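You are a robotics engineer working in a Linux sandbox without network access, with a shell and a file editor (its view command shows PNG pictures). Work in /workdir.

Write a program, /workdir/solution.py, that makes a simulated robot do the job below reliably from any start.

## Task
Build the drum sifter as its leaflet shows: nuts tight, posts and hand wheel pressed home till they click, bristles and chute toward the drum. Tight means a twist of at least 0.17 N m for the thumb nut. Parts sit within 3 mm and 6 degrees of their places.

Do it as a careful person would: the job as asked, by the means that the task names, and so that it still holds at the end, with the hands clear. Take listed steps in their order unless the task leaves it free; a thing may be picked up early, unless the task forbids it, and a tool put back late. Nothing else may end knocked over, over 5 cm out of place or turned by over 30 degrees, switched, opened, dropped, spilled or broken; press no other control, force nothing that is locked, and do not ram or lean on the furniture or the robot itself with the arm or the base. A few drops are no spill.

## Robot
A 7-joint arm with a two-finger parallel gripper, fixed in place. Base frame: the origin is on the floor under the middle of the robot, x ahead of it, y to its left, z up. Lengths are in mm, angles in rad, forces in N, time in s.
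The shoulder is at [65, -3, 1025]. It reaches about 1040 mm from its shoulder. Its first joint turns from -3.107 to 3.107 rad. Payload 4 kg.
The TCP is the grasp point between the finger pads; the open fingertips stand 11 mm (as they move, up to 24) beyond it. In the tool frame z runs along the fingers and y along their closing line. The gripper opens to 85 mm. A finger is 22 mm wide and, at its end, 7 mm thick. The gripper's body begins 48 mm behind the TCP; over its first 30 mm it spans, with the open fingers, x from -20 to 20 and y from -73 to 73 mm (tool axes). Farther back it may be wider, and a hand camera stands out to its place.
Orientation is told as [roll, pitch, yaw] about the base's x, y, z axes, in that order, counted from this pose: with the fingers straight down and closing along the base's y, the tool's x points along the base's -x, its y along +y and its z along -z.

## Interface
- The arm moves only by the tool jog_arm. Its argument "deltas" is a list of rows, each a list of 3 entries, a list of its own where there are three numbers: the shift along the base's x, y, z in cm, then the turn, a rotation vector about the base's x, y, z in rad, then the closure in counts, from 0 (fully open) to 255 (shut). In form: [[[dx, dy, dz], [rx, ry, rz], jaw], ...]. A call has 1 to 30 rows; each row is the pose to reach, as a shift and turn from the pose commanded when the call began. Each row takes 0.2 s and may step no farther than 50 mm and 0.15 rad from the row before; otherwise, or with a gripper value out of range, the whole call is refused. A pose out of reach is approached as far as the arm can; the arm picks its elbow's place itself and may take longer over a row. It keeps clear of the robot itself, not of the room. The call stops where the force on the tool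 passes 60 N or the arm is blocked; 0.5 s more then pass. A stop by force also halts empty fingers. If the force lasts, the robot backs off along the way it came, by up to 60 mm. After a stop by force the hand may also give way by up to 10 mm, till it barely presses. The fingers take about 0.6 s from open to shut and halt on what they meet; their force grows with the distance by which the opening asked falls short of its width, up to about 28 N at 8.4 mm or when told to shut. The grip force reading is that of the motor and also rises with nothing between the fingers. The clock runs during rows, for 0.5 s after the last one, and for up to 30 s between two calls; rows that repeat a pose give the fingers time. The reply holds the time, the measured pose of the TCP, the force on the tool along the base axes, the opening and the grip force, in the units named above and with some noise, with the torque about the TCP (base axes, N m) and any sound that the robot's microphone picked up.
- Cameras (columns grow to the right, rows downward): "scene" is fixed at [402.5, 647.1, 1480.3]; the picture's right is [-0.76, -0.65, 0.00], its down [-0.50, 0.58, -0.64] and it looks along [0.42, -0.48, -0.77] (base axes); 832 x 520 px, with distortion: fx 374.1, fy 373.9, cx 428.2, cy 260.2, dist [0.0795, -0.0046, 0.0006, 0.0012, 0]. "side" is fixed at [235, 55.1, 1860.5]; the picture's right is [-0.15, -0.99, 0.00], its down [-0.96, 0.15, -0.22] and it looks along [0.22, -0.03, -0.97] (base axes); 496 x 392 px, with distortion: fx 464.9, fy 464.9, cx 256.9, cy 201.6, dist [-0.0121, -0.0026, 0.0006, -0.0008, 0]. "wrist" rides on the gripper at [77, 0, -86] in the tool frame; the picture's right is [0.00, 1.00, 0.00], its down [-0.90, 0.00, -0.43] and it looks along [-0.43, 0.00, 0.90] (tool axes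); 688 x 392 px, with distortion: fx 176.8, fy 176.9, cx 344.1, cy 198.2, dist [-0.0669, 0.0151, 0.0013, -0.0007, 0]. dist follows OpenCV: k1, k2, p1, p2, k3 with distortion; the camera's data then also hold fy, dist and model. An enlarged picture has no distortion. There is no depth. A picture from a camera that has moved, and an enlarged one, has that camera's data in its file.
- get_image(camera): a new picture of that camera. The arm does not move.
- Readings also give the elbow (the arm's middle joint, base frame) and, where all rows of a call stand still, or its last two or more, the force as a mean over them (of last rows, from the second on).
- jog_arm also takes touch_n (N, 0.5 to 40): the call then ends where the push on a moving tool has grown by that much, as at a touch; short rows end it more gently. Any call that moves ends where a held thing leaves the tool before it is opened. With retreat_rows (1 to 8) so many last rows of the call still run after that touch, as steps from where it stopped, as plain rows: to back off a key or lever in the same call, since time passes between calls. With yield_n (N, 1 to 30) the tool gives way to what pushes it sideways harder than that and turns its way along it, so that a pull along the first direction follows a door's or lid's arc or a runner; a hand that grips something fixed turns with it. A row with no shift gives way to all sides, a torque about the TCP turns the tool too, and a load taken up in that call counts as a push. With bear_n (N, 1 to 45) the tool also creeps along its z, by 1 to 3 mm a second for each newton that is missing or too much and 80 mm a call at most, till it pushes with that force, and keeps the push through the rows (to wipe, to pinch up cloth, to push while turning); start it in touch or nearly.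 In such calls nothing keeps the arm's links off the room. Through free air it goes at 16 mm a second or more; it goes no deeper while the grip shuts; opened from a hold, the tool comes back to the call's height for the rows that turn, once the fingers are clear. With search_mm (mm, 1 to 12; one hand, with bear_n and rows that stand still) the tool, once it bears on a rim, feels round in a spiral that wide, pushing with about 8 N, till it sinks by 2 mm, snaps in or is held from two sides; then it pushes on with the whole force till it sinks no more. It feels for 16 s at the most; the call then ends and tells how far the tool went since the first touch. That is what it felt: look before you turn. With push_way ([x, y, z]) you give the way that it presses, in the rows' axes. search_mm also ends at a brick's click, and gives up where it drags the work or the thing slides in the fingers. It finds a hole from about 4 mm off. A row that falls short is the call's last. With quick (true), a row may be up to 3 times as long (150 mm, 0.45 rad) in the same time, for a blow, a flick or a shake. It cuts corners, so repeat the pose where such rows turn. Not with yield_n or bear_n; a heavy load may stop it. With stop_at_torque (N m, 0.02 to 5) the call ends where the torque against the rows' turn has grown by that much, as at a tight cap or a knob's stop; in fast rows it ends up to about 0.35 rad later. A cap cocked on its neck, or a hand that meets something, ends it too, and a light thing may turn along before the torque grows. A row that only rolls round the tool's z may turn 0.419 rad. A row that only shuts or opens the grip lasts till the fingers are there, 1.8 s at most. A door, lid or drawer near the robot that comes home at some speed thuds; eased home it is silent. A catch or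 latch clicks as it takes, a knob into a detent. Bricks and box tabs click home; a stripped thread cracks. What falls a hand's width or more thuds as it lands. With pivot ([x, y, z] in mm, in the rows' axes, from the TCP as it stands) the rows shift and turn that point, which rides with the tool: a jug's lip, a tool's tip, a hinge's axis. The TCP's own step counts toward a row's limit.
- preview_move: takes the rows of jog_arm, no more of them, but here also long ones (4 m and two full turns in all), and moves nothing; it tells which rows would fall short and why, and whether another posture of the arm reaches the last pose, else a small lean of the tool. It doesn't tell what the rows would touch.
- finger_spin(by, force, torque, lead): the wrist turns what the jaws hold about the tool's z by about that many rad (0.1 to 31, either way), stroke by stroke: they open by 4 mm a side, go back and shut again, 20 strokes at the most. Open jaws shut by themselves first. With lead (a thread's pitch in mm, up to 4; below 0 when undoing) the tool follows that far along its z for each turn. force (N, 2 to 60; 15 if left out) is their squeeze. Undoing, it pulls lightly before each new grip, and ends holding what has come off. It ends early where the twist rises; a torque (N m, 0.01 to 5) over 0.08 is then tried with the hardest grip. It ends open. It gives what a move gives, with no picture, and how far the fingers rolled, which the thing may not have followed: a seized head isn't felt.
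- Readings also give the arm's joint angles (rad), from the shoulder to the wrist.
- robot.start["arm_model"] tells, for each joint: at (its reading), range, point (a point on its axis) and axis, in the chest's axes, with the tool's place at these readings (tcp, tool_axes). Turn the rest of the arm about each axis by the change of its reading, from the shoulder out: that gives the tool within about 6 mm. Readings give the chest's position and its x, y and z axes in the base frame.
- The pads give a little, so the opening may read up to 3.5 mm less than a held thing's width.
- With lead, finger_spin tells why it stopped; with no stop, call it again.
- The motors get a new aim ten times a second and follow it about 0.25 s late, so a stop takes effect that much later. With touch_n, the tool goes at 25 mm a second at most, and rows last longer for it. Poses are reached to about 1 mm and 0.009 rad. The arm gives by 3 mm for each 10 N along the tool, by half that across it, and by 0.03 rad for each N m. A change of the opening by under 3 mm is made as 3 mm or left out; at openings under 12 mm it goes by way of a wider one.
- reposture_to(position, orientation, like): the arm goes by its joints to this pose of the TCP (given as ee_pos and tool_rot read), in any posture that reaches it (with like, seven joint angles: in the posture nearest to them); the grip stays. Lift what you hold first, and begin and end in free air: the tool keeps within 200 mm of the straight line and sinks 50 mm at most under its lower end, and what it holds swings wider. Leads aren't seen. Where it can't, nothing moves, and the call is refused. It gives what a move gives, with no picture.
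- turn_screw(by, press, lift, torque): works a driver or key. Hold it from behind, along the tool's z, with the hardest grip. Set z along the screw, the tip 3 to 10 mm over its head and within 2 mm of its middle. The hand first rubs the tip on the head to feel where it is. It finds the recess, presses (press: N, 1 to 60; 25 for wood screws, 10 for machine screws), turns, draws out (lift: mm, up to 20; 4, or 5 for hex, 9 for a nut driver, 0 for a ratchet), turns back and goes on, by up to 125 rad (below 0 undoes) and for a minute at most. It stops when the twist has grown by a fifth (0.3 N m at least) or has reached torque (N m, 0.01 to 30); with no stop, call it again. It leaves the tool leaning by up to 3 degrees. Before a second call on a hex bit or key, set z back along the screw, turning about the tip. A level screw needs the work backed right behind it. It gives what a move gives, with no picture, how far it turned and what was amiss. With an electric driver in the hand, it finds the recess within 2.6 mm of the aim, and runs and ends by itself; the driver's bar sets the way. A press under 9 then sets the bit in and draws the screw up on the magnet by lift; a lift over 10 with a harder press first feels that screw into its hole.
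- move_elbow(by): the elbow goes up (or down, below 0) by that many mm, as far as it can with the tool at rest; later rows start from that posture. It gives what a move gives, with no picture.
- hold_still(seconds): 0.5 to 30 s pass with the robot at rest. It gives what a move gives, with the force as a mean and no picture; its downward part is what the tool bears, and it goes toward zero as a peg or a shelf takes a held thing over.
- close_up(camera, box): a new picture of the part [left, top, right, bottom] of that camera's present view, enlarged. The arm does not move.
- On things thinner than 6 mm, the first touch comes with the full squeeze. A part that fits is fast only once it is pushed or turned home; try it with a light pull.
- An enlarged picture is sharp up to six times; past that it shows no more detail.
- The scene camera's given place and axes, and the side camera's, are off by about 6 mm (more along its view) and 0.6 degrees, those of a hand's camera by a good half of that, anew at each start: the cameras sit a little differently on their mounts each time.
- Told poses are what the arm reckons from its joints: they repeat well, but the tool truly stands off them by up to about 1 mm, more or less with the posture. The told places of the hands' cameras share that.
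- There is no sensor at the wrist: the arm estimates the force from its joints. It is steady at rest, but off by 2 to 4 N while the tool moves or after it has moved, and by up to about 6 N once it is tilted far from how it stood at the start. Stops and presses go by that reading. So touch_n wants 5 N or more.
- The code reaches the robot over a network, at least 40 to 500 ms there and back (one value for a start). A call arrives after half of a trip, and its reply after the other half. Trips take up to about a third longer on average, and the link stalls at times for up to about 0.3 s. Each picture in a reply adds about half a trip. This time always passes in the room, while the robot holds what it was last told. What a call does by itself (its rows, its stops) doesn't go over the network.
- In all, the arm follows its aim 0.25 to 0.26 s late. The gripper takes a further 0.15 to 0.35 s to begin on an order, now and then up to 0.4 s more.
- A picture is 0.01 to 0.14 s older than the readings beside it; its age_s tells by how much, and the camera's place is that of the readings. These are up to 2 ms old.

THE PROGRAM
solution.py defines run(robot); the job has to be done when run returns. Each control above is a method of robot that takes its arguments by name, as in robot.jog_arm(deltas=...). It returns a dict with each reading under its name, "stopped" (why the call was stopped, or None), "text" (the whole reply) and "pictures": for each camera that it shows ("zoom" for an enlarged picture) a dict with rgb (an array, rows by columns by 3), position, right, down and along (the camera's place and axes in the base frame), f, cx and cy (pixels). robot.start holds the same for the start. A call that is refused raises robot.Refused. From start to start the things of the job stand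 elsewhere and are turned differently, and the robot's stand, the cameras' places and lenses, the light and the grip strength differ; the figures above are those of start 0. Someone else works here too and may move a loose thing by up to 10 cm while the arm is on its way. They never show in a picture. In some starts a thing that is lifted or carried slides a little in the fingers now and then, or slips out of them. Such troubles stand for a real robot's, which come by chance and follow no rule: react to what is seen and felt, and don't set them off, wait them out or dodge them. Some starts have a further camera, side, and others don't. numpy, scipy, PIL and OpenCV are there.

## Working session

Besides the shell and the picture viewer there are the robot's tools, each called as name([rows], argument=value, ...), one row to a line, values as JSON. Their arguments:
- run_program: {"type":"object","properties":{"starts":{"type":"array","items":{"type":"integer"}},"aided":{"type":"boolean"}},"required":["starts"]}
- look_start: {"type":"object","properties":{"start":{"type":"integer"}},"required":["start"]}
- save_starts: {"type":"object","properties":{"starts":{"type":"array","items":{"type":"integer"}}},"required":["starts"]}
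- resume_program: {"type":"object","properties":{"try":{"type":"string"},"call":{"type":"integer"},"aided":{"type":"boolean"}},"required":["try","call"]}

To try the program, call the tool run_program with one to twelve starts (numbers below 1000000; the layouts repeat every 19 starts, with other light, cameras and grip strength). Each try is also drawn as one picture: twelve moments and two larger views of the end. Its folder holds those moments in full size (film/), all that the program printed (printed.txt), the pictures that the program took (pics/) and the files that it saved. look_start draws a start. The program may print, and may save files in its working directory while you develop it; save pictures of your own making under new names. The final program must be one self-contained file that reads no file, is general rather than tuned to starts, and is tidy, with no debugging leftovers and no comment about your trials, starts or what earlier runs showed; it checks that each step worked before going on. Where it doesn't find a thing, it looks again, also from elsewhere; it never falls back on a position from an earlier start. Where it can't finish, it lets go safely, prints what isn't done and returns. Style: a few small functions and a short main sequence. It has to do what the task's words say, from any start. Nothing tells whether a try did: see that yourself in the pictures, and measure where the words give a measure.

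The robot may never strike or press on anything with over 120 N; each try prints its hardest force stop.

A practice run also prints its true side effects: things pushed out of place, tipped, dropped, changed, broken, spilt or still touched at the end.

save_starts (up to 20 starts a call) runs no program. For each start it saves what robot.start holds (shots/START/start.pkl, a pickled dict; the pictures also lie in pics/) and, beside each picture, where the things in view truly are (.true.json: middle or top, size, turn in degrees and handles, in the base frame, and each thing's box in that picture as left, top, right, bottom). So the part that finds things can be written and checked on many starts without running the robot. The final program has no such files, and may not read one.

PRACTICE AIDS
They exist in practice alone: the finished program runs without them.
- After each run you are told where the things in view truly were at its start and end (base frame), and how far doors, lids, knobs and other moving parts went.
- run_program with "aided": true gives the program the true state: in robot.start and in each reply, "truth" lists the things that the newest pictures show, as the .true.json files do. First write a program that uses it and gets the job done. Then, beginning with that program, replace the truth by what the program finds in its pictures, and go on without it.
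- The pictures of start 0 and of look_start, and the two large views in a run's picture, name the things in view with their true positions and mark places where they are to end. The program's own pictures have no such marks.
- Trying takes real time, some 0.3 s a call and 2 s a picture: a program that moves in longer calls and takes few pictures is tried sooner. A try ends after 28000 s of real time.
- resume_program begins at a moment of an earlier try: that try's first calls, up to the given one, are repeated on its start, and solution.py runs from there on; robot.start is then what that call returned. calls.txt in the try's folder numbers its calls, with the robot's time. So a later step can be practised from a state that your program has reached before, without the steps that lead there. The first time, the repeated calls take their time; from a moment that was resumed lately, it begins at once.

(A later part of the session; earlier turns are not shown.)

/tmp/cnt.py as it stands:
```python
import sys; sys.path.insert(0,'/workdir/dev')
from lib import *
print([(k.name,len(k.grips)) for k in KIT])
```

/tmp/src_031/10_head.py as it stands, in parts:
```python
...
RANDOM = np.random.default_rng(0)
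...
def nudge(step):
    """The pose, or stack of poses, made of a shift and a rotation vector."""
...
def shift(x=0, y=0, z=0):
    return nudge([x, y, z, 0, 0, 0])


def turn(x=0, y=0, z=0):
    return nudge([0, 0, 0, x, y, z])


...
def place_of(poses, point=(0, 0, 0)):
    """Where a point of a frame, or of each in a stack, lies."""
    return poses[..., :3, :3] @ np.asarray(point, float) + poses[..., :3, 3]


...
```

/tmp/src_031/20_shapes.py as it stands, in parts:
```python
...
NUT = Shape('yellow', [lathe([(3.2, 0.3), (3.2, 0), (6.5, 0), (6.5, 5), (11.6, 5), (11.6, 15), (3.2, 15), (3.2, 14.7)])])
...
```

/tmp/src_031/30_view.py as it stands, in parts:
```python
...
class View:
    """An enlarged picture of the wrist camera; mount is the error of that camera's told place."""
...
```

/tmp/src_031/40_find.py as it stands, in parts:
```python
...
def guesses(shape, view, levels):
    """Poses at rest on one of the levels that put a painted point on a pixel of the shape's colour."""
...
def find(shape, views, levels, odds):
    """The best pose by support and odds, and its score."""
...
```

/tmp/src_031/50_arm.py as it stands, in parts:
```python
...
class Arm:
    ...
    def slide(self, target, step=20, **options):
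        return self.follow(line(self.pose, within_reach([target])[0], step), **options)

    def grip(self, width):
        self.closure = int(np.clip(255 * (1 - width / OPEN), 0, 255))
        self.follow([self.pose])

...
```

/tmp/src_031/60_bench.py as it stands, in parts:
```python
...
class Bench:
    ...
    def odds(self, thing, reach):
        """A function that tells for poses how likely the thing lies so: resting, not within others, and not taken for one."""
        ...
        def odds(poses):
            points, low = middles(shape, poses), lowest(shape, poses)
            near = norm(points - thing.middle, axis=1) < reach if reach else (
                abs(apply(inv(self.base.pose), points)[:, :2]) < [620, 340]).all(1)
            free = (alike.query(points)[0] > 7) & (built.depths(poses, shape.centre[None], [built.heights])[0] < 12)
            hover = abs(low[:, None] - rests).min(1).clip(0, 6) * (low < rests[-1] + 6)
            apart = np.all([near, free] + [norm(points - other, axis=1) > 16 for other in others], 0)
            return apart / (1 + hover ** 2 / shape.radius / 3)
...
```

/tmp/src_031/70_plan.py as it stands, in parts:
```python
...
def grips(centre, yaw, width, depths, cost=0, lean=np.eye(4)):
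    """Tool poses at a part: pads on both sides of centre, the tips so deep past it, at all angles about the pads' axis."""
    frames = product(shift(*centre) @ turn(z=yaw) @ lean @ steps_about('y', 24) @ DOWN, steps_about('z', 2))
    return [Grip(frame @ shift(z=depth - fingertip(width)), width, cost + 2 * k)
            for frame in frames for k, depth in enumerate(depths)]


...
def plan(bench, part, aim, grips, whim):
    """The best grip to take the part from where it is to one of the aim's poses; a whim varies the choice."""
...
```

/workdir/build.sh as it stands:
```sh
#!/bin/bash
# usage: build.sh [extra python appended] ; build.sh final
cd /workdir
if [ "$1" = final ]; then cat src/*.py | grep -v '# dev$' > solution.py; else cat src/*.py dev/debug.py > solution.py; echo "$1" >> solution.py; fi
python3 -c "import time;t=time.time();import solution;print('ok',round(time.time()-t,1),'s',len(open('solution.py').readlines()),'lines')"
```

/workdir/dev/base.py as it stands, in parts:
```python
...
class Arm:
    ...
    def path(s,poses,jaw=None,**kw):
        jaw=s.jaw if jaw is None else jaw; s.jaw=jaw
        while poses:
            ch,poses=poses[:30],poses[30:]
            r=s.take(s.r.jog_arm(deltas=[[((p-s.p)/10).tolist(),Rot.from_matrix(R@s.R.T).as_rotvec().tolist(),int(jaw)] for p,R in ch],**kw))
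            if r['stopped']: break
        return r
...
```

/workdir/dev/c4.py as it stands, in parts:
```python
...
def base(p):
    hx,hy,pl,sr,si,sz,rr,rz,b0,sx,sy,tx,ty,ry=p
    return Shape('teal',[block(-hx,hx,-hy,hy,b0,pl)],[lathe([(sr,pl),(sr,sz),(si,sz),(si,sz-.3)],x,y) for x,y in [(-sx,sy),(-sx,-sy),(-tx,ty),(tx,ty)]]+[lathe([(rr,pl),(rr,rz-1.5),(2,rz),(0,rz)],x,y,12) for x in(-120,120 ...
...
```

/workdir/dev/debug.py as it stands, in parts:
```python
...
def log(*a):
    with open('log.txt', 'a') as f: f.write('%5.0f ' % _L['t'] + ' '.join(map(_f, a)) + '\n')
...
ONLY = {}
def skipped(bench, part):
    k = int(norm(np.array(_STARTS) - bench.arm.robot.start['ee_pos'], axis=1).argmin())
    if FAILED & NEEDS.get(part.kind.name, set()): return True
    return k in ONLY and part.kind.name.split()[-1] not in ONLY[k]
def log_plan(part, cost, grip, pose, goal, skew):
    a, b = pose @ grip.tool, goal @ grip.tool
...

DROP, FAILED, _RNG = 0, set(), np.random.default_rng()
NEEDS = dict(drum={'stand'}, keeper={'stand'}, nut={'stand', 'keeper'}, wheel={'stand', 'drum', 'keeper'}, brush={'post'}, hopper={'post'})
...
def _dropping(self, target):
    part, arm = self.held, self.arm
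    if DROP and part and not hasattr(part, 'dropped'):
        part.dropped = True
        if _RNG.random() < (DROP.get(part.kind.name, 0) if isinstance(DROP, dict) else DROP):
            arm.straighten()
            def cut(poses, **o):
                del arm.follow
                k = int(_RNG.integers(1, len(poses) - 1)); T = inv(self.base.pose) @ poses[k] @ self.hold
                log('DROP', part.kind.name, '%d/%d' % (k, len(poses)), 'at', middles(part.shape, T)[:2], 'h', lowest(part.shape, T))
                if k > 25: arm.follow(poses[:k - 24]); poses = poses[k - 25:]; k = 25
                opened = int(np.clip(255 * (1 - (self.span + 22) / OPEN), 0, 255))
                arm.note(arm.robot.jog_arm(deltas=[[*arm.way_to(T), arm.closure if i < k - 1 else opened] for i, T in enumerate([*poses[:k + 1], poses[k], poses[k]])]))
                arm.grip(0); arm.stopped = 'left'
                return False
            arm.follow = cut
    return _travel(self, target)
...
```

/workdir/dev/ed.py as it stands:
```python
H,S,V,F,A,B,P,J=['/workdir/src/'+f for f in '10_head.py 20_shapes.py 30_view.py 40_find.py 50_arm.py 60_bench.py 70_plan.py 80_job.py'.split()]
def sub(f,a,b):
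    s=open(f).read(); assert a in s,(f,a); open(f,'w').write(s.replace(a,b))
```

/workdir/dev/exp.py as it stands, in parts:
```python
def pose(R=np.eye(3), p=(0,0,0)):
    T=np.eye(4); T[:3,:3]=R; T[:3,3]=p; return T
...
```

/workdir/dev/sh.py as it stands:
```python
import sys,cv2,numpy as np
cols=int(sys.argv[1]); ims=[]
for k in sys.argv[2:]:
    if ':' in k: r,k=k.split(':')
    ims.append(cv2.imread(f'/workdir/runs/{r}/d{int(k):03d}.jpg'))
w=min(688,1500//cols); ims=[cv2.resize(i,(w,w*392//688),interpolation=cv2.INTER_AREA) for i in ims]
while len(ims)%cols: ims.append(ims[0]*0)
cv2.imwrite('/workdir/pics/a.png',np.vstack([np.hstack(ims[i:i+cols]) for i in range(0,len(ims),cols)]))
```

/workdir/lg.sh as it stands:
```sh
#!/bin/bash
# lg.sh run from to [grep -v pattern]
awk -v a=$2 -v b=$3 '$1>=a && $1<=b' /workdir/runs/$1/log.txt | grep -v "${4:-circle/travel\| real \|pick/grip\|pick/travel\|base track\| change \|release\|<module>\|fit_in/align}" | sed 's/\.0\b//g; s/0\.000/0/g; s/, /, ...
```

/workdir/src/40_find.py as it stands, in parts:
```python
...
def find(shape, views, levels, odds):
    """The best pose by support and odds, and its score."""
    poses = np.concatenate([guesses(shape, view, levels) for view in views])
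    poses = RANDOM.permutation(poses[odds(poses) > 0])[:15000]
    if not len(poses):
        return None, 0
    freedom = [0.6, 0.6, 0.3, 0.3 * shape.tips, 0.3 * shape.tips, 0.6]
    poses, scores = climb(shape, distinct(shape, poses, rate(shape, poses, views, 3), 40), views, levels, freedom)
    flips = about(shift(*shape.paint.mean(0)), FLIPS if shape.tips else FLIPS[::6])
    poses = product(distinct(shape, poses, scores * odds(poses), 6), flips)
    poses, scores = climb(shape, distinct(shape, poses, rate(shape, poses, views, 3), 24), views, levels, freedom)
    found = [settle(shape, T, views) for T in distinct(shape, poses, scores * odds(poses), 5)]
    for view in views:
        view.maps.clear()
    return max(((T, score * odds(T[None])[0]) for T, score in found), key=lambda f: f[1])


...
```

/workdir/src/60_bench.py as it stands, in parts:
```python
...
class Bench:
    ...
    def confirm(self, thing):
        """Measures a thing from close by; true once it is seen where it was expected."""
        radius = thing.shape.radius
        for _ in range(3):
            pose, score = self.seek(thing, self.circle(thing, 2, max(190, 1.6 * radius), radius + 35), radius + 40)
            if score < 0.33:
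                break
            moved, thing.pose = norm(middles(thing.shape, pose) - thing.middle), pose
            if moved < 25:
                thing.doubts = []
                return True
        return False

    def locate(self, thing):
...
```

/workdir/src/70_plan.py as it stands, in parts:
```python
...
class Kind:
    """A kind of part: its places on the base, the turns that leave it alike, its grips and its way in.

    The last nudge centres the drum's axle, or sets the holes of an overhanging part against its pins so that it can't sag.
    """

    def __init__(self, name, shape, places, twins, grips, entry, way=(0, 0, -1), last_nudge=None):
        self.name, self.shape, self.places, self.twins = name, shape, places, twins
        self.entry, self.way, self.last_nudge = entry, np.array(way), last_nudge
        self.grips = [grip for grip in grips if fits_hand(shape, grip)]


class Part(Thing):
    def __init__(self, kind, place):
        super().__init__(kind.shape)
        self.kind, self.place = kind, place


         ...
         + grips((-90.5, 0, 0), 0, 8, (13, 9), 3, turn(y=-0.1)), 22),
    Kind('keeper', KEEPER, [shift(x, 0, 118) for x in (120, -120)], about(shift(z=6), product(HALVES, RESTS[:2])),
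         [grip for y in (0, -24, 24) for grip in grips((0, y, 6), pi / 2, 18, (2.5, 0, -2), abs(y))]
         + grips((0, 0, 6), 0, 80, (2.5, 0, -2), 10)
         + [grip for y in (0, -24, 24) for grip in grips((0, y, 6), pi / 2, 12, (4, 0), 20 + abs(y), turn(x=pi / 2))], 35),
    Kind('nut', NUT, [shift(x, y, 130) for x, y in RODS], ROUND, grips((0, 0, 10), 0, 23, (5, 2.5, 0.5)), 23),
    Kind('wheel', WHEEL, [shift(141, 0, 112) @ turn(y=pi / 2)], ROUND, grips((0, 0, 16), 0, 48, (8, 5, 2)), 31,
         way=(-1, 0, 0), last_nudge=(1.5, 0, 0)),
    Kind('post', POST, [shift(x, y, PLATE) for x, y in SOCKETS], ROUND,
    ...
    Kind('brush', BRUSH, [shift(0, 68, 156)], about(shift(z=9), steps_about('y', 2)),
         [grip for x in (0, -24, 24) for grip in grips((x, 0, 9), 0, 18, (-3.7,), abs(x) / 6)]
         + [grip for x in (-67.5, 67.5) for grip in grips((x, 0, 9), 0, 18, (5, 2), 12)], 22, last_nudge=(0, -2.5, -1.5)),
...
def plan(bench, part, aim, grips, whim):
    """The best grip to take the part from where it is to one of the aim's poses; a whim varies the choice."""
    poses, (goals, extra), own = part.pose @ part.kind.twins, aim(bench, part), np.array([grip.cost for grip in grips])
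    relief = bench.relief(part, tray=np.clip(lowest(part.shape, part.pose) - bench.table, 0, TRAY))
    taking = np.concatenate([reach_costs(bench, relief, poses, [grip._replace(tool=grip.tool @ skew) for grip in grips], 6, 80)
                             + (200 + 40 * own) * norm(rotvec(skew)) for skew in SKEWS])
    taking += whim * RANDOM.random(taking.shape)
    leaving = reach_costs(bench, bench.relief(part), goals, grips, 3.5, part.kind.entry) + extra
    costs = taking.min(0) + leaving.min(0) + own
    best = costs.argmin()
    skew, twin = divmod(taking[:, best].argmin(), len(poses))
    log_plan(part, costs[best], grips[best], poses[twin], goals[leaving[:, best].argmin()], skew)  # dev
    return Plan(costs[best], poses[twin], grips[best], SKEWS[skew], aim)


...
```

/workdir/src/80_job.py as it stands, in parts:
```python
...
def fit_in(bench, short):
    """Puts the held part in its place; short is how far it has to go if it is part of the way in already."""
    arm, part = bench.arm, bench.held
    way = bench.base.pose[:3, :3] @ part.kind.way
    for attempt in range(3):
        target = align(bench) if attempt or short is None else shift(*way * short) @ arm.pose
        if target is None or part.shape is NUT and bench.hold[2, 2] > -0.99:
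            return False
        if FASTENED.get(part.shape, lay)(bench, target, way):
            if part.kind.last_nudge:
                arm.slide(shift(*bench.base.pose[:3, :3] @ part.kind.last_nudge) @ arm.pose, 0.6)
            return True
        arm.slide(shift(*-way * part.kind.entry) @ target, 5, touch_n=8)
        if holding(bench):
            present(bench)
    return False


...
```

View /workdir/pics/a.png

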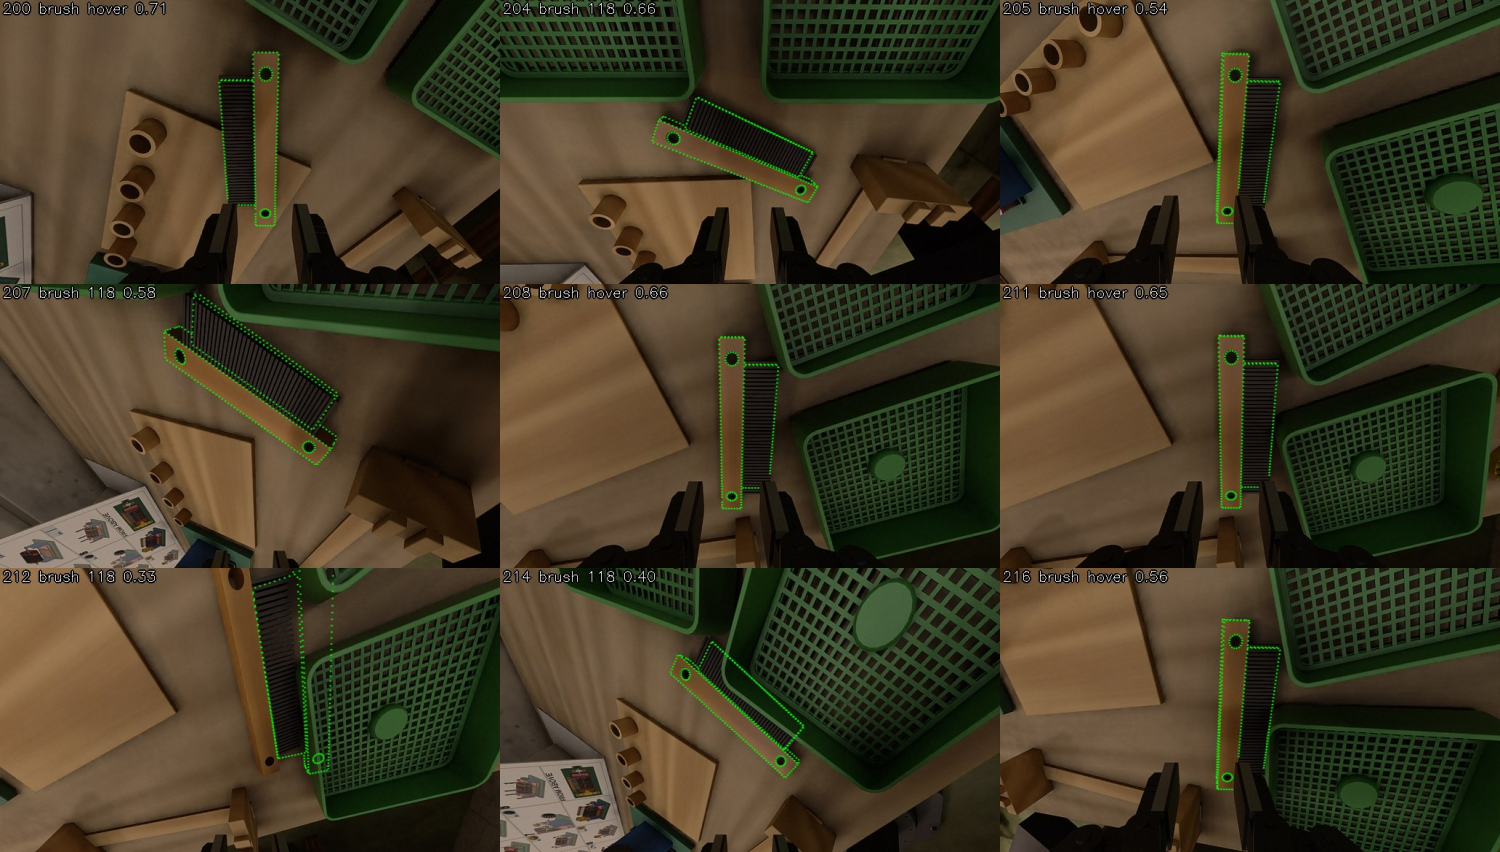

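```bash
cd /workdir; awk '$1>=2376 && $1<=2476' runs/031_start135/log.txt | grep -v "found\|offset\|plan" | cut -c1-200
```

```text
 2377   . handle [624.7, 147.4, 821.4] F [0.9, 2.8, -0.6] w 18 q [0.1, -0.2, 1.2, -0.4] 
 2377 goal 2.66
 2377 path 29 h [86, 86, 50, 50, 50, 50, 50, 50, 50, 77, 133, 189, 196, 196, 196] xy [[374, -18], [319, 50], [0, 55]]
 2379   . _dropping/travel [617.7, 155.1, 871.2] F [-0.1, 2.0, -0.7] w 0 q [0.1, -0.1, 1.3, -0.4] stopped in row 4: the held thing left the tool
 2379 LOST brush <613.4 156.4 748.0 | 0.160 -0.028 2.889>
 2381   . release/grip [617.5, 155.3, 871.3] F [0.2, 2.0, -0.4] w 24.8 q [0.1, -0.1, 1.3, -0.4] 
 2383   . handle/release [620.6, 153.7, 920.8] F [-0.5, 2.1, 0.0] w 24.8 q [0.1, -0.1, 1.4, -0.4] 
 2385   . _dropping/travel [620.7, 167.5, 855.4] F [0.7, 1.2, -0.4] w 24.8 q [0.1, -0.2, 1.4, -0.5] 
 2389   . _dropping/travel [533.3, 196.8, 866.1] F [0.8, 1.4, -0.6] w 24.8 q [0.2, 0.3, 1.4, -0.3] 
 2394   . _dropping/travel [593.7, 136.6, 834.3] F [-0.4, 2.3, 0.1] w 24.8 q [0.2, 0.3, 1.4, -0.2] 
 2399   . _dropping/travel [611.4, 89.9, 846.9] F [0.0, 1.4, -0.2] w 24.8 q [0.2, -0.3, 1.3, -0.7] 
 2402   . pick/grip [611.4, 89.9, 846.7] F [0.0, 1.4, -0.2] w 30 q [0.2, -0.3, 1.3, -0.7] 
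 2406   . _dropping/travel [609.6, 90.8, 863.6] F [1.4, 0.3, 0.4] w 30 q [-0.2, -0.2, 1.2, 0.4] 
 2410   . handle/pick [608.8, 89.4, 801.7] F [2.0, 0.5, 0.0] w 30 q [-0.2, -0.2, 1.0, 0.4] 
 2411   . handle/pick [607.5, 96.2, 781.1] F [0.9, -1.5, 1.9] w 30 q [-0.2, -0.2, 1.0, 0.4] 
 2413   . pick/grip [607.9, 96.1, 782.2] F [0.0, 1.4, 0.2] w 0 q [-0.2, -0.2, 1.0, 0.4] stopped in row 1: the held thing left the tool
 2415   . release/grip [609.2, 95.7, 785.4] F [1.7, 0.6, 2.8] w 30.4 q [-0.2, -0.2, 1.0, 0.4] 
 2417   . pick/release [611.4, 87.2, 830.8] F [1.4, 0.4, -2.1] w 30 q [-0.2, -0.2, 1.1, 0.4] 
 2420   . _dropping/travel [593.4, 78.5, 843.8] F [-0.2, 1.9, -0.4] w 30 q [-0.1, 0.1, 1.0, 0.6] 
 2425   . _dropping/travel [537.0, 71.2, 868.2] F [1.0, -0.4, -2.1] w 30 q [-0.1, -0.6, 1.1, -0.0] 
 2428   . pick/grip [537.0, 71.2, 868.1] F [1.0, -0.4, -2.2] w 30 q [-0.1, -0.6, 1.1, -0.0] 
 2432   . _dropping/travel [612.6, 86.5, 862.2] F [0.0, 1.1, -3.2] w 30 q [-0.1, 0.0, 1.0, 0.3] 
 2436   . handle/pick [610.6, 85.5, 802.0] F [1.5, 1.1, -0.8] w 30 q [-0.1, 0.0, 0.9, 0.2] 
 2437   . handle/pick [612.3, 86.1, 777.5] F [1.7, 1.4, 1.9] w 30 q [-0.0, 0.0, 0.8, 0.2] 
 2439   . pick/grip [612.3, 87.4, 782.2] F [0.1, 1.2, 1.6] w 0 q [-0.0, 0.0, 0.9, 0.2] stopped in row 1: the held thing left the tool
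 2440   . release/grip [612.6, 87.5, 782.1] F [0.9, 1.2, 0.0] w 30 q [-0.0, 0.0, 0.9, 0.2] 
 2442   . pick/release [612.6, 87.8, 832.4] F [0.5, 2.1, -0.9] w 30 q [-0.1, 0.0, 1.0, 0.2] 
 2445   . _dropping/travel [596.1, 73.6, 844.6] F [1.2, 2.3, -2.2] w 30 q [0.1, -0.0, 1.0, -0.1] 
 2450   . _dropping/travel [575.2, 95.2, 836.0] F [1.8, 1.2, 1.0] w 30 q [0.2, 0.7, 0.7, 0.1] 
 2452   . pick/grip [575.2, 95.2, 835.9] F [1.8, 1.3, 1.0] w 30 q [0.2, 0.7, 0.7, 0.1] 
 2456   . _dropping/travel [618.2, 73.8, 862.2] F [-0.1, 1.0, -0.7] w 30 q [-0.1, 0.0, 1.0, 0.3] 
 2460   . handle/pick [618.9, 73.8, 801.9] F [1.0, 1.4, -0.6] w 30 q [-0.0, 0.0, 0.9, 0.3] 
 2462   . handle/pick [618.2, 73.4, 777.7] F [-0.7, 0.5, 1.1] w 30 q [-0.0, 0.1, 0.9, 0.3] 
 2463   . pick/grip [619.1, 73.6, 782.2] F [-0.5, 1.1, 7.3] w 0 q [-0.0, 0.1, 0.9, 0.3] 
 2465   . release/grip [619.2, 73.7, 782.8] F [0.5, 0.7, 1.8] w 30 q [-0.0, 0.1, 0.9, 0.3] 
 2467   . pick/release [617.4, 73.8, 827.6] F [-0.1, 0.4, -1.2] w 30 q [-0.0, 0.0, 1.0, 0.3] 
 2470   . _dropping/travel [562.6, 35.5, 873.1] F [1.3, 1.2, -0.7] w 30 q [-0.0, 0.1, 1.3, 0.3] 
 2474   . _dropping/travel [552.8, 39.3, 869.0] F [1.3, 0.2, -2.1] w 30 q [-0.1, -0.6, 1.2, -0.0] 
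```

```bash
cd /workdir; python3 - <<'P'
import glob,re,collections
for f in sorted(glob.glob('runs/0[123]*/log.txt')):
    L=open(f).read().split('\n'); cur=''; drop=False; n=0; out=[]
    for i,l in enumerate(L):
        if 'PART' in l: cur=l.split('PART ')[1].split(' <')[0]
        m=re.search(r' plan (\S+).*w (\d+) gc (\S+) lean (\[.*?\])',l)
        if m: plan=m.groups()
        if 'pick/grip' in l and ' . ' in L[i-1] and 'pick' in L[i-1]: t0=int(l.split()[0]); drop=False; w=re.search(r' w (\S+)',l)[1]; n+=1; k=i
        if ' DROP ' in l: drop=True
        if 'left the tool' in l and not drop:
            out.append('%s gc%s w%s +%ds %s'%(cur,plan[2],w,int(l.split()[0])-t0,l.split()[2].split('/')[-1]+re.search(r'row (\d+)',l+' row 0')[1]))
    if out: print(f[5:-8],n,' | '.join(out))
P
```

```text
017_start3 15 nut gc0 w22.8 +3s travel3
018_start14 17 brush gc0 w44 +4s travel1
019_start14 12 post gc0 w14 +6s travel16 | brush gc0 w44 +3s travel6 | brush gc0 w44 +1s <module>5
019_start4 24 nut gc0 w22.8 +2s <module>5
022_start21 21 brush gc2 w17.9 +0s grip1
022_start23 20 nut gc0 w22.1 +1s handle5 | post gc0 w14.1 +3s travel5
022_start37 22 brush gc2 w43.9 +2s handle5
023_start40 15 keeper gc4 w18.1 +5s travel7
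023_start42 26 nut gc0 w21.6 +2s handle5 | hopper gc0 w55.9 +20s travel3
023_start52 22 brush gc0 w18 +1s handle5
026_start101 4 stand gc0 w18 +4s travel9 | stand gc14 w49.3 +0s grip1
026_start102 20 post gc0 w14 +13s travel15
026_start108 26 keeper gc4 w17.9 +1s handle5 | nut gc2 w21.8 +4s travel8 | nut gc4 w21.1 +3s travel4 | post gc4 w13.7 +22s travel22
026_start39 21 nut gc4 w21.1 +1s handle3
027_start103 27 long pan gc0 w2.8 +2s handle5
027_start104 15 long pan gc0 w2.9 +2s handle5
027_start105 47 post gc12 w13.2 +15s advance16
028_start113 19 post gc0 w14 +7s travel20
030_start61 25 keeper gc4 w17.9 +5s travel8 | nut gc0 w22.1 +4s travel7
031_start122 23 nut gc0 w21.1 +6s travel13 | brush gc4 w18.1 +2s handle5
031_start132 22 nut gc0 w21.1 +5s travel7 | nut gc0 w21.6 +1s handle5 | nut gc0 w21.1 +6s travel11
031_start135 36 keeper gc14 w80 +5s travel6 | nut gc0 w21.2 +5s travel7 | nut gc0 w21.6 +5s travel9 | post gc0 w13.6 +5s travel6 | brush gc0 w18 +4s travel4 | brush gc0 w0 +0s grip1 | brush gc0 w0 +0s grip1
```

```bash
cd /workdir; python3 - <<'P'
import glob,re,collections
for f in sorted(glob.glob('runs/02[2-9]*/log.txt')+glob.glob('runs/03*/log.txt')):
    L=open(f).read().split('\n'); cur=''; drop=False; n=0; out=[]
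    for i,l in enumerate(L):
        if 'PART' in l: cur=l.split('PART ')[1].split(' <')[0]
        if cur!='nut': continue
        m=re.search(r' plan (\S+).*w (\d+) gc (\S+) lean \[(\d+)',l)
        if m: plan=m.groups()
        if 'pick/grip' in l and ' . ' in L[i-1] and 'pick' in L[i-1]: drop=False; out.append(re.search(r' w (\S+)',l)[1]+('' if plan[2]=='0' else 'g'+plan[2])+('' if plan[3]=='0' else 'L'+plan[3]))
        if ' DROP ' in l: drop=True
        if 'left the tool' in l and not drop: out[-1]+='!!'
    if out: print(f[5:-8],' '.join(out))
P
grep -m3 -n "grip_force\|grip force" -r runs/031_start135/calls.txt | head; head -c 600 runs/031_start135/calls.txt
```

```text
022_start21 22.8 22.4 22 21.6
022_start23 22.4 22.1 22.7g2L15 22.1!! 21.1 22.1g4L33 22.1
022_start27 22.9 22.9 22 22.9g2L15 22
022_start37 22 22 22.7 22
023_start42 21.1 21.1 21.6g2L15 21.6 21.6g4L33 21.6!! 21.1g4L45 21.1
023_start49 21.6 22.7 21.3 21.6g4L33 22.7
023_start52 22.8 22.8g4L30 22.8 21.2 22.8
025_start110 22.1 21.1g2L15 22.1 21.1g2L15 22.4 0 22.7
025_start41 21.2 0g2L15 0g4 21.2g4L30 21.2 22.7g4L30 21.2 21.6
025_start43 22.1 22.1 22.1 22.1g2L15 22.7
026_start102 22 22 22.8 0 21.6
026_start108 21.8g2L15!! 21.8g4 22.6g4 21.1g4 21.1g4!! 21.4 22.6 22.6 22.6
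026_start114 21.2 21.2 22.8g2L15 22.8 22.8g2L15 21.2
026_start39 21.8 21.1 22.6g4L30 21.8 21.1g4L16!! 21.4
026_start40 21.7 21.7 21.7 21.7
027_start105 21.6 21.1 22.8g4L45 21.1g4L30 21.1g2L15 22.8
028_start111 22.1 22.7g4 21.3g4 21.6 22.7g4L15 22.7g4 21.3g4 22.7g4 22.7 22.4 22.7 21.3g4 22.7 21.3
029_start57 22 22 22g2L15 22.8 22g2L15 22
029_start60 21.2 22.8g2L15 21.6 21.2g4L30 21.2 21.6g4
029_start62 22.9 21.1 21.5g2L15 21.5 21.1
029_start66 22.9g2L15 21.2 21.6g2L15 22.5 22.1g2L15 22.9 22.9
029_start67 22 21.6 22.8g4L45 22 22g4L30 22.8
029_start71 21.1 22.4 21.1 21.8g4L30 22.7
030_start58 22 22.9 22.9g4L30 21.1 22.9g4L16 22.9g4L30 21.1 21.1g4L30 21.1
030_start61 22.7 22.1!! 22.1 22.7 22.1g2L15 22.7 21.1g4L15 22.7
030_start63 22 22 21.2 22.8 22.8g2L15 22.8
030_start64 22.8 22.8 21.2g4L30 21.6 22.8 21.2g2
030_start69 22.9 21.7 21.7g2L15 22.9 21.1 22.3g2L15 0g2L60 0g4L60 0g4L60 0g4L45 0g2L60
031_start122 22.8 21.1 21.1!! 21.6 21.1g2L15 21.1
031_start125 21.3 21.3 21.3 21.3g4L15 22.4
031_start130 21.1 21.1 21.1 21.8
031_start132 21.1!! 21.1 21.6!! 21.1!! 21.1 21.6 22.8
031_start134 22g2 22 22.9g4L18 22.9 22.9g4L30 22
031_start135 21.2 21.2!! 21.6!! 21.6 21.2 21.2
1 0.9 s jog_arm
2 6.9 s jog_arm
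3 7.3 s close_up
4 9.4 s jog_arm
5 9.8 s close_up
6 11.9 s jog_arm
7 12.2 s close_up
8 14.4 s jog_arm
9 14.8 s close_up
10 16.1 s move_elbow
11 18.1 s jog_arm
12 18.4 s close_up
13 19.7 s move_elbow
14 21.5 s jog_arm
15 21.9 s close_up
16 24.2 s move_elbow
17 26.2 s jog_arm
18 26.5 s close_up
19 27.8 s move_elbow
20 29.9 s jog_arm
21 30.2 s close_up
22 32.6 s move_elbow
23 38.8 s jog_arm
24 39.1 s close_up
25 41.2 s jog_arm
26 41.5 s close_up
27 43.5 s jog_arm
28 43.8 s close_up
29 45.8 s jog_arm
30 46.2 s close_up
31 48.1 s jog_arm
32 48.5 s close_up
33 50.5 s 
```

```bash
cd /workdir; python3 - <<'E'
import sys; sys.path.insert(0,'/workdir/dev')
from ed import *
sub(P,"grips((x, 0, 9), 0, 18, (-3.7,), abs(x) / 6)","grips((x, 0, 9), 0, 18, (-2.8,), abs(x) / 6)")
sub(P,"self.kind, self.place = kind, place","self.kind, self.place, self.misses = kind, place, []")
sub(P,"""    costs = taking.min(0) + leaving.min(0) + own
""","""    misses = sum(norm([place_of(grip.tool) - miss for grip in grips], axis=1) < 35 for miss in part.misses)
    costs = taking.min(0) + leaving.min(0) + own + 15 * misses
""")
sub(J,"""            return True
    for side in (-1, 1):""","""            return True
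        part.misses.append(place_of(move.grip.tool))
    for side in (-1, 1):""")
sub(P,"[shift(x, 0, 118) for x in (120, -120)], about","HALVES @ shift(120, 0, 118), about")
sub(P,"turn(x=pi / 2))], 35),","turn(x=pi / 2))],\n         35, last_nudge=(1.5, 0, -1.5)),")
sub(P,"way=(-1, 0, 0), last_nudge=(1.5, 0, 0))","way=(-1, 0, 0), last_nudge=(0, 0, 1.5))")
sub(P,"""    The last nudge centres the drum's axle, or sets the holes of an overhanging part against its pins so that it can't sag.
""","""    The last nudge, in the axes of the place, takes a keeper off the axle's collar, centres the axle by its wheel,
    or sets the holes of an overhanging part against its pins so that it can't sag.
""")
sub(J,"arm.slide(shift(*bench.base.pose[:3, :3] @ part.kind.last_nudge) @ arm.pose, 0.6)","arm.slide(shift(*(bench.base.pose @ part.place)[:3, :3] @ part.kind.last_nudge) @ arm.pose, 0.6)")
E
python3 /tmp/cnt.py; ./lg.sh 031_start135 730 950 | grep -v "_dropping/travel"| cut -c1-150 | head -60
```

```text
[('long pan', 36), ('short pan', 32), ('stand', 458), ('drum', 16), ('keeper', 848), ('nut', 144), ('wheel', 144), ('post', 526), ('brush', 138), ('hopper', 120)]
  731   . handle/pick [171.9,364.7,795.6] F [0,0.8,0.8] w 30.8 q [0.2,-0.3,0.5,0.3] 
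  733   . handle/pick [171.3,364,770.2] F [0.3,0.7,0.6] w 30.8 q [0.2,-0.3,0.5,0.3] 
  736   . handle [172,364.1,805.4] F [1.8,-0.1,-1.2] w 18 q [0.3,-0.3,0.6,0.3] 
  736 goal 3.67
  736 path 19 h [94,94,74,74,54,54,58,114,170,171] xy [[-90,-196],[-263,-57],[-120,0]]
  742 hold 0 0.64/0.58 <-0 -0.3 -0.2 | 0 -0.004 -0.007> pic 79
  745 hold 0 0.64/0.58 <-0.2 -0 0 | 0 0.003 0> pic 81
  752   . lay/advance [289.6,524,898.9] F [0.4,0.9,0.8] w 18 q [0.4,-0.3,1.2,-0.2] stopped in row 16 TOUCH
  752 short 9.6
  758   . lay/feel [288.8,522,890.9] F [1,0.4,0.6] w 18 q [0.4,-0.3,1.1,-0.2] went: [-0.9,-2.1,-8.1] stopped in row 3: it sank and bears again,or is h
  760   . lay/advance [288.7,522.2,890.9] F [0.5,0.9,-0.2] w 18 q [0.4,-0.3,1.1,-0.2] stopped in row 3 TOUCH
  760 short 1.6
  764   . straighten/raise_elbow [288.3,521.8,940.6] F [0.1,0.6,-0.1] w 24.8 q [0.3,-0.2,1.2,-0.3] out of reach,approached as far as the arm can: row 
  771 found keeper 81.4 [0.76,0.81] <287.7 522.8 871.7 | 1.154 2.783 -0.080> moved [0.1,0.2,-0.4] pics [82,83]
  771 offset keeper 1.07 2 0.138
  771 plan 7.22 skew 0 w 18 gc 2 lean [7.9,0] q [[-0.1,1.2,0.5,1.2],[-0,1.1,0.4,1.3]]
  778 found keeper hover [0.78] <287.9 523.1 871.2 | 2.847 -1.181 0.197> moved [0.1,0.2,-0.5] pics [84]
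  782   . handle/pick [283.4,526.5,913.2] F [0.9,1.3,0.2] w 30 q [0.3,-0.1,1.3,-0.4] 
  784   . handle/pick [285.7,525.3,890.1] F [0.9,0.7,0.9] w 30 q [0.3,-0.1,1.2,-0.4] 
  788   . handle [286.6,525.7,925.5] F [-0.1,-0.9,-1.6] w 18 q [0.3,-0.1,1.3,-0.3] 
  788 goal 2.14
  788 path 3 h [170,171] xy [[-120,0],[-120,0],[-120,0]]
  790 hold 0 0.63/0.58 <0 -0.3 0.3 | 0 -0.001 0.003> pic 86
  793 hold 0 0.63/0.57 <-0.4 0 -0.1 | 0.001 -0 0.001> pic 88
  801   . lay/advance [289.9,522.8,891.8] F [0.3,0.6,-0.5] w 18 q [0.2,-0.2,1.1,-0.2] stopped in row 20 TOUCH
  801 short 1.52
  812 found keeper 81.4 [0.75,0.81] <288.4 523.4 871.2 | 2.847 -1.180 0.202> moved [-0.4,0.2,-1] pics [89,90]
  812 offset keeper 0.126 1.49 0.141
  812 plan 6.94 skew 0 w 18 gc 2 lean [8.1,0] q [[-0.1,1.2,0.5,1.2],[-0,1.1,0.4,1.3]]
  818 found keeper hover [0.79] <288.7 523.9 871.1 | 2.847 -1.181 0.202> moved [0.3,0.5,-0.1] pics [91]
  822   . handle/pick [284,528.2,914.3] F [-0.3,0.4,-0.6] w 30 q [0.3,-0.1,1.3,-0.4] 
  824   . handle/pick [287.1,525.9,888.9] F [-0.5,0.1,0.1] w 30 q [0.3,-0.1,1.2,-0.4] 
  828   . handle [287.6,526.2,924.6] F [0.5,1.3,-1.3] w 18 q [0.3,-0.1,1.3,-0.4] 
  828 goal 6.98
  828 path 3 h [170,171] xy [[-120,1],[-120,1],[-120,0]]
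  831 hold 0 0.62/0.58 <0.3 -0.5 1.4 | 0 0.001 0.001> pic 93
  834 hold 0 0.64/0.59 <-0.1 0.3 0.3 | -0 -0.005 -0> pic 95
  841   . lay/advance [289.5,523.1,893] F [-1,1.9,1.2] w 18 q [0.2,-0.2,1.1,-0.3] stopped in row 19 TOUCH
  841 short 2.31
  851 found keeper 81.4 [0.71,0.76] <287.9 523.1 872.1 | 2.846 -1.181 0.196> moved [-0.8,-0.7,-0.8] pics [96,97]
  851 offset keeper 0.887 2.4 0.138
  851 plan 7.18 skew 0 w 18 gc 2 lean [7.9,0] q [[-0.1,1.2,0.5,1.2],[0,1.1,0.4,1.3]]
  858 found keeper hover [0.78] <289.6 522.7 859.4 | -0.162 0.069 2.352> moved [0.5,0.7,-0.8] pics [98]
  862   . handle/pick [284,527.9,914.2] F [0.3,0.2,-0.4] w 30 q [0.3,-0.1,1.3,-0.4] 
  864   . handle/pick [287.1,525.3,890.1] F [1.2,-0.6,0.5] w 30 q [0.2,-0,1.2,-0.4] 
  867   . handle [287.4,525.8,925.4] F [1.4,-0.9,-0.8] w 18 q [0.2,-0,1.3,-0.4] 
  867 goal 2.77
  867 path 3 h [170,171] xy [[-120,1],[-120,0],[-120,0]]
  870 hold 0 0.64/0.59 <0 -0.7 0 | 0.001 0 -0> pic 100
  872 hold 0 0.65/0.59 <-0.6 0.3 -0.3 | 0 0 0.001> pic 102
  880   . lay/advance [289.6,522.7,891.7] F [-1.6,-0.5,0.8] w 18 q [0.2,-0.1,1.1,-0.3] stopped in row 20 TOUCH
  880 short 2.35
  891 found keeper 81.4 [0.71,0.78] <289.4 522.2 859.5 | -0.165 0.068 2.352> moved [-0.3,0.2,-1.5] pics [103,104]
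  891 offset keeper 0.473 1.67 0.14
  891 plan 7.94 skew 0 w 18 gc 2 lean [8,0] q [[-0.1,1.2,0.5,1.2],[0,1.1,0.4,1.3]]
  898 found keeper hover [0.79] <289.9 522.9 859.2 | -0.165 0.068 2.351> moved [0.5,0.7,-0.3] pics [105]
  901   . handle/pick [283.8,527.6,914] F [0.3,0.1,0.9] w 30 q [0.2,-0,1.3,-0.4] 
  903   . handle/pick [287.6,525.8,889.7] F [0,-0.2,-0.2] w 30 q [0.2,-0,1.2,-0.4] 
  906   . handle [288,525.9,924.7] F [1.2,1.1,0.1] w 18 q [0.2,-0,1.3,-0.4] 
  906 goal 2.14
```

```bash
cd /workdir/dev; python3 - <<'E'
from lib import *
T=nudge([289.6,522.7,859.4,-0.162,0.069,2.352]); B=shift(375,439,740)@turn(z=-pi/4)
print(inv(B)@T)
E
cd ..; python3 dev/sh.py 2 031_start135:96 97
```

```text
[[  -0.99     0.      -0.138 -119.572]
 [  -0.001   -1.       0.001   -1.202]
 [  -0.138    0.001    0.99   119.4  ]
 [   0.       0.       0.       1.   ]]
```

View /workdir/pics/a.png

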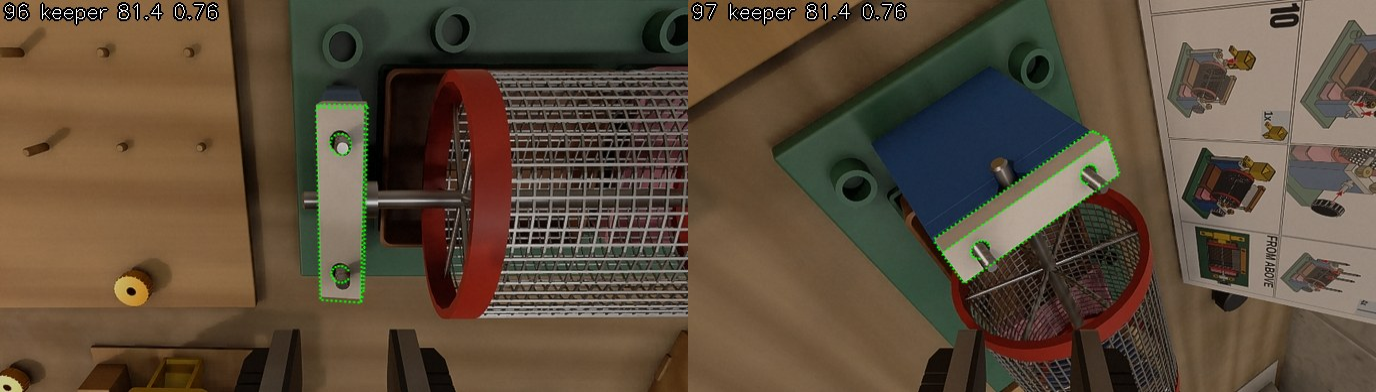

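```bash
cd /workdir; python3 - <<'E'
import sys; sys.path.insert(0,'/workdir/dev')
from ed import *
sub(F,"""    poses = np.concatenate([guesses(shape, view, levels) for view in views])
    poses = RANDOM.permutation(poses[odds(poses) > 0])[:15000]
""","""    batches = (guesses(shape, view, levels) for view in views)
    poses = RANDOM.permutation(np.concatenate([batch[odds(batch) > 0] for batch in batches]))[:15000]
""")
E
cat >> /tmp/mem.py <<'E'
v=View(P[3],b.mount,b.wood); v.hue[:]=0
print(find(NUT,[v],[740],b.odds(b.parts[8],None)))
E
cd dev; python3 /tmp/mem.py
```

```text
import 84 84 2
load 24 105 105 2
views 310 310 2
[('middle', dtype('float32')), ('told', dtype('float64')), ('camera', dtype('float64')), ('screens', dtype('float64')), ('rgb', dtype('uint8')), ('hue', dtype('float32')), ('log', dtype('float32'))]
base 444 444 10
float32
freed 444 444 10
parts 467 457 37
(None, 0)
```

```bash
cd /workdir; python3 - <<'E'
import re
s=open('dev/debug.py').read()
s=s.replace("""    if DROP and part and not hasattr(part, 'dropped'):
        part.dropped = True
        if _RNG.random() < (DROP.get(part.kind.name, 0) if isinstance(DROP, dict) else DROP):
""","""    if DROP and part and getattr(part, 'last_move', None) is not self.move:
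        part.last_move, part.drops = self.move, getattr(part, 'drops', 0)
        if _RNG.random() < (DROP.get(part.kind.name, 0) if isinstance(DROP, dict) else DROP) / (1 + 2 * part.drops):
            part.drops += 1
""")
s=s.replace("k = int(_RNG.integers(1, len(poses) - 1));","k = int(_RNG.integers(1, min(LATEST, len(poses) - 1)));")
s=s.replace("DROP, FAILED, _RNG =","LATEST, FAST = 99, False\nDROP, FAILED, _RNG =")
s=s.replace("""def skipped(bench, part):
""","""def skipped(bench, part):
    if FAST and not hasattr(bench, 'fast'):
        bench.fast = bench.arm.robot.finger_spin
        bench.arm.robot.finger_spin = lambda **k: {**bench.fast(**{**k, 'by': 2}), 'stopped': 'twist'}
""")
open('dev/debug.py','w').write(s)
E
./build.sh "FAST=True; LATEST=12; DROP={'long pan':.5,'short pan':.5,'stand':.4,'drum':.6,'keeper':.4,'nut':.3,'wheel':.8,'post':.45,'brush':.95,'hopper':.9}"
```

```text
ok 1.9 s 1574 lines
```

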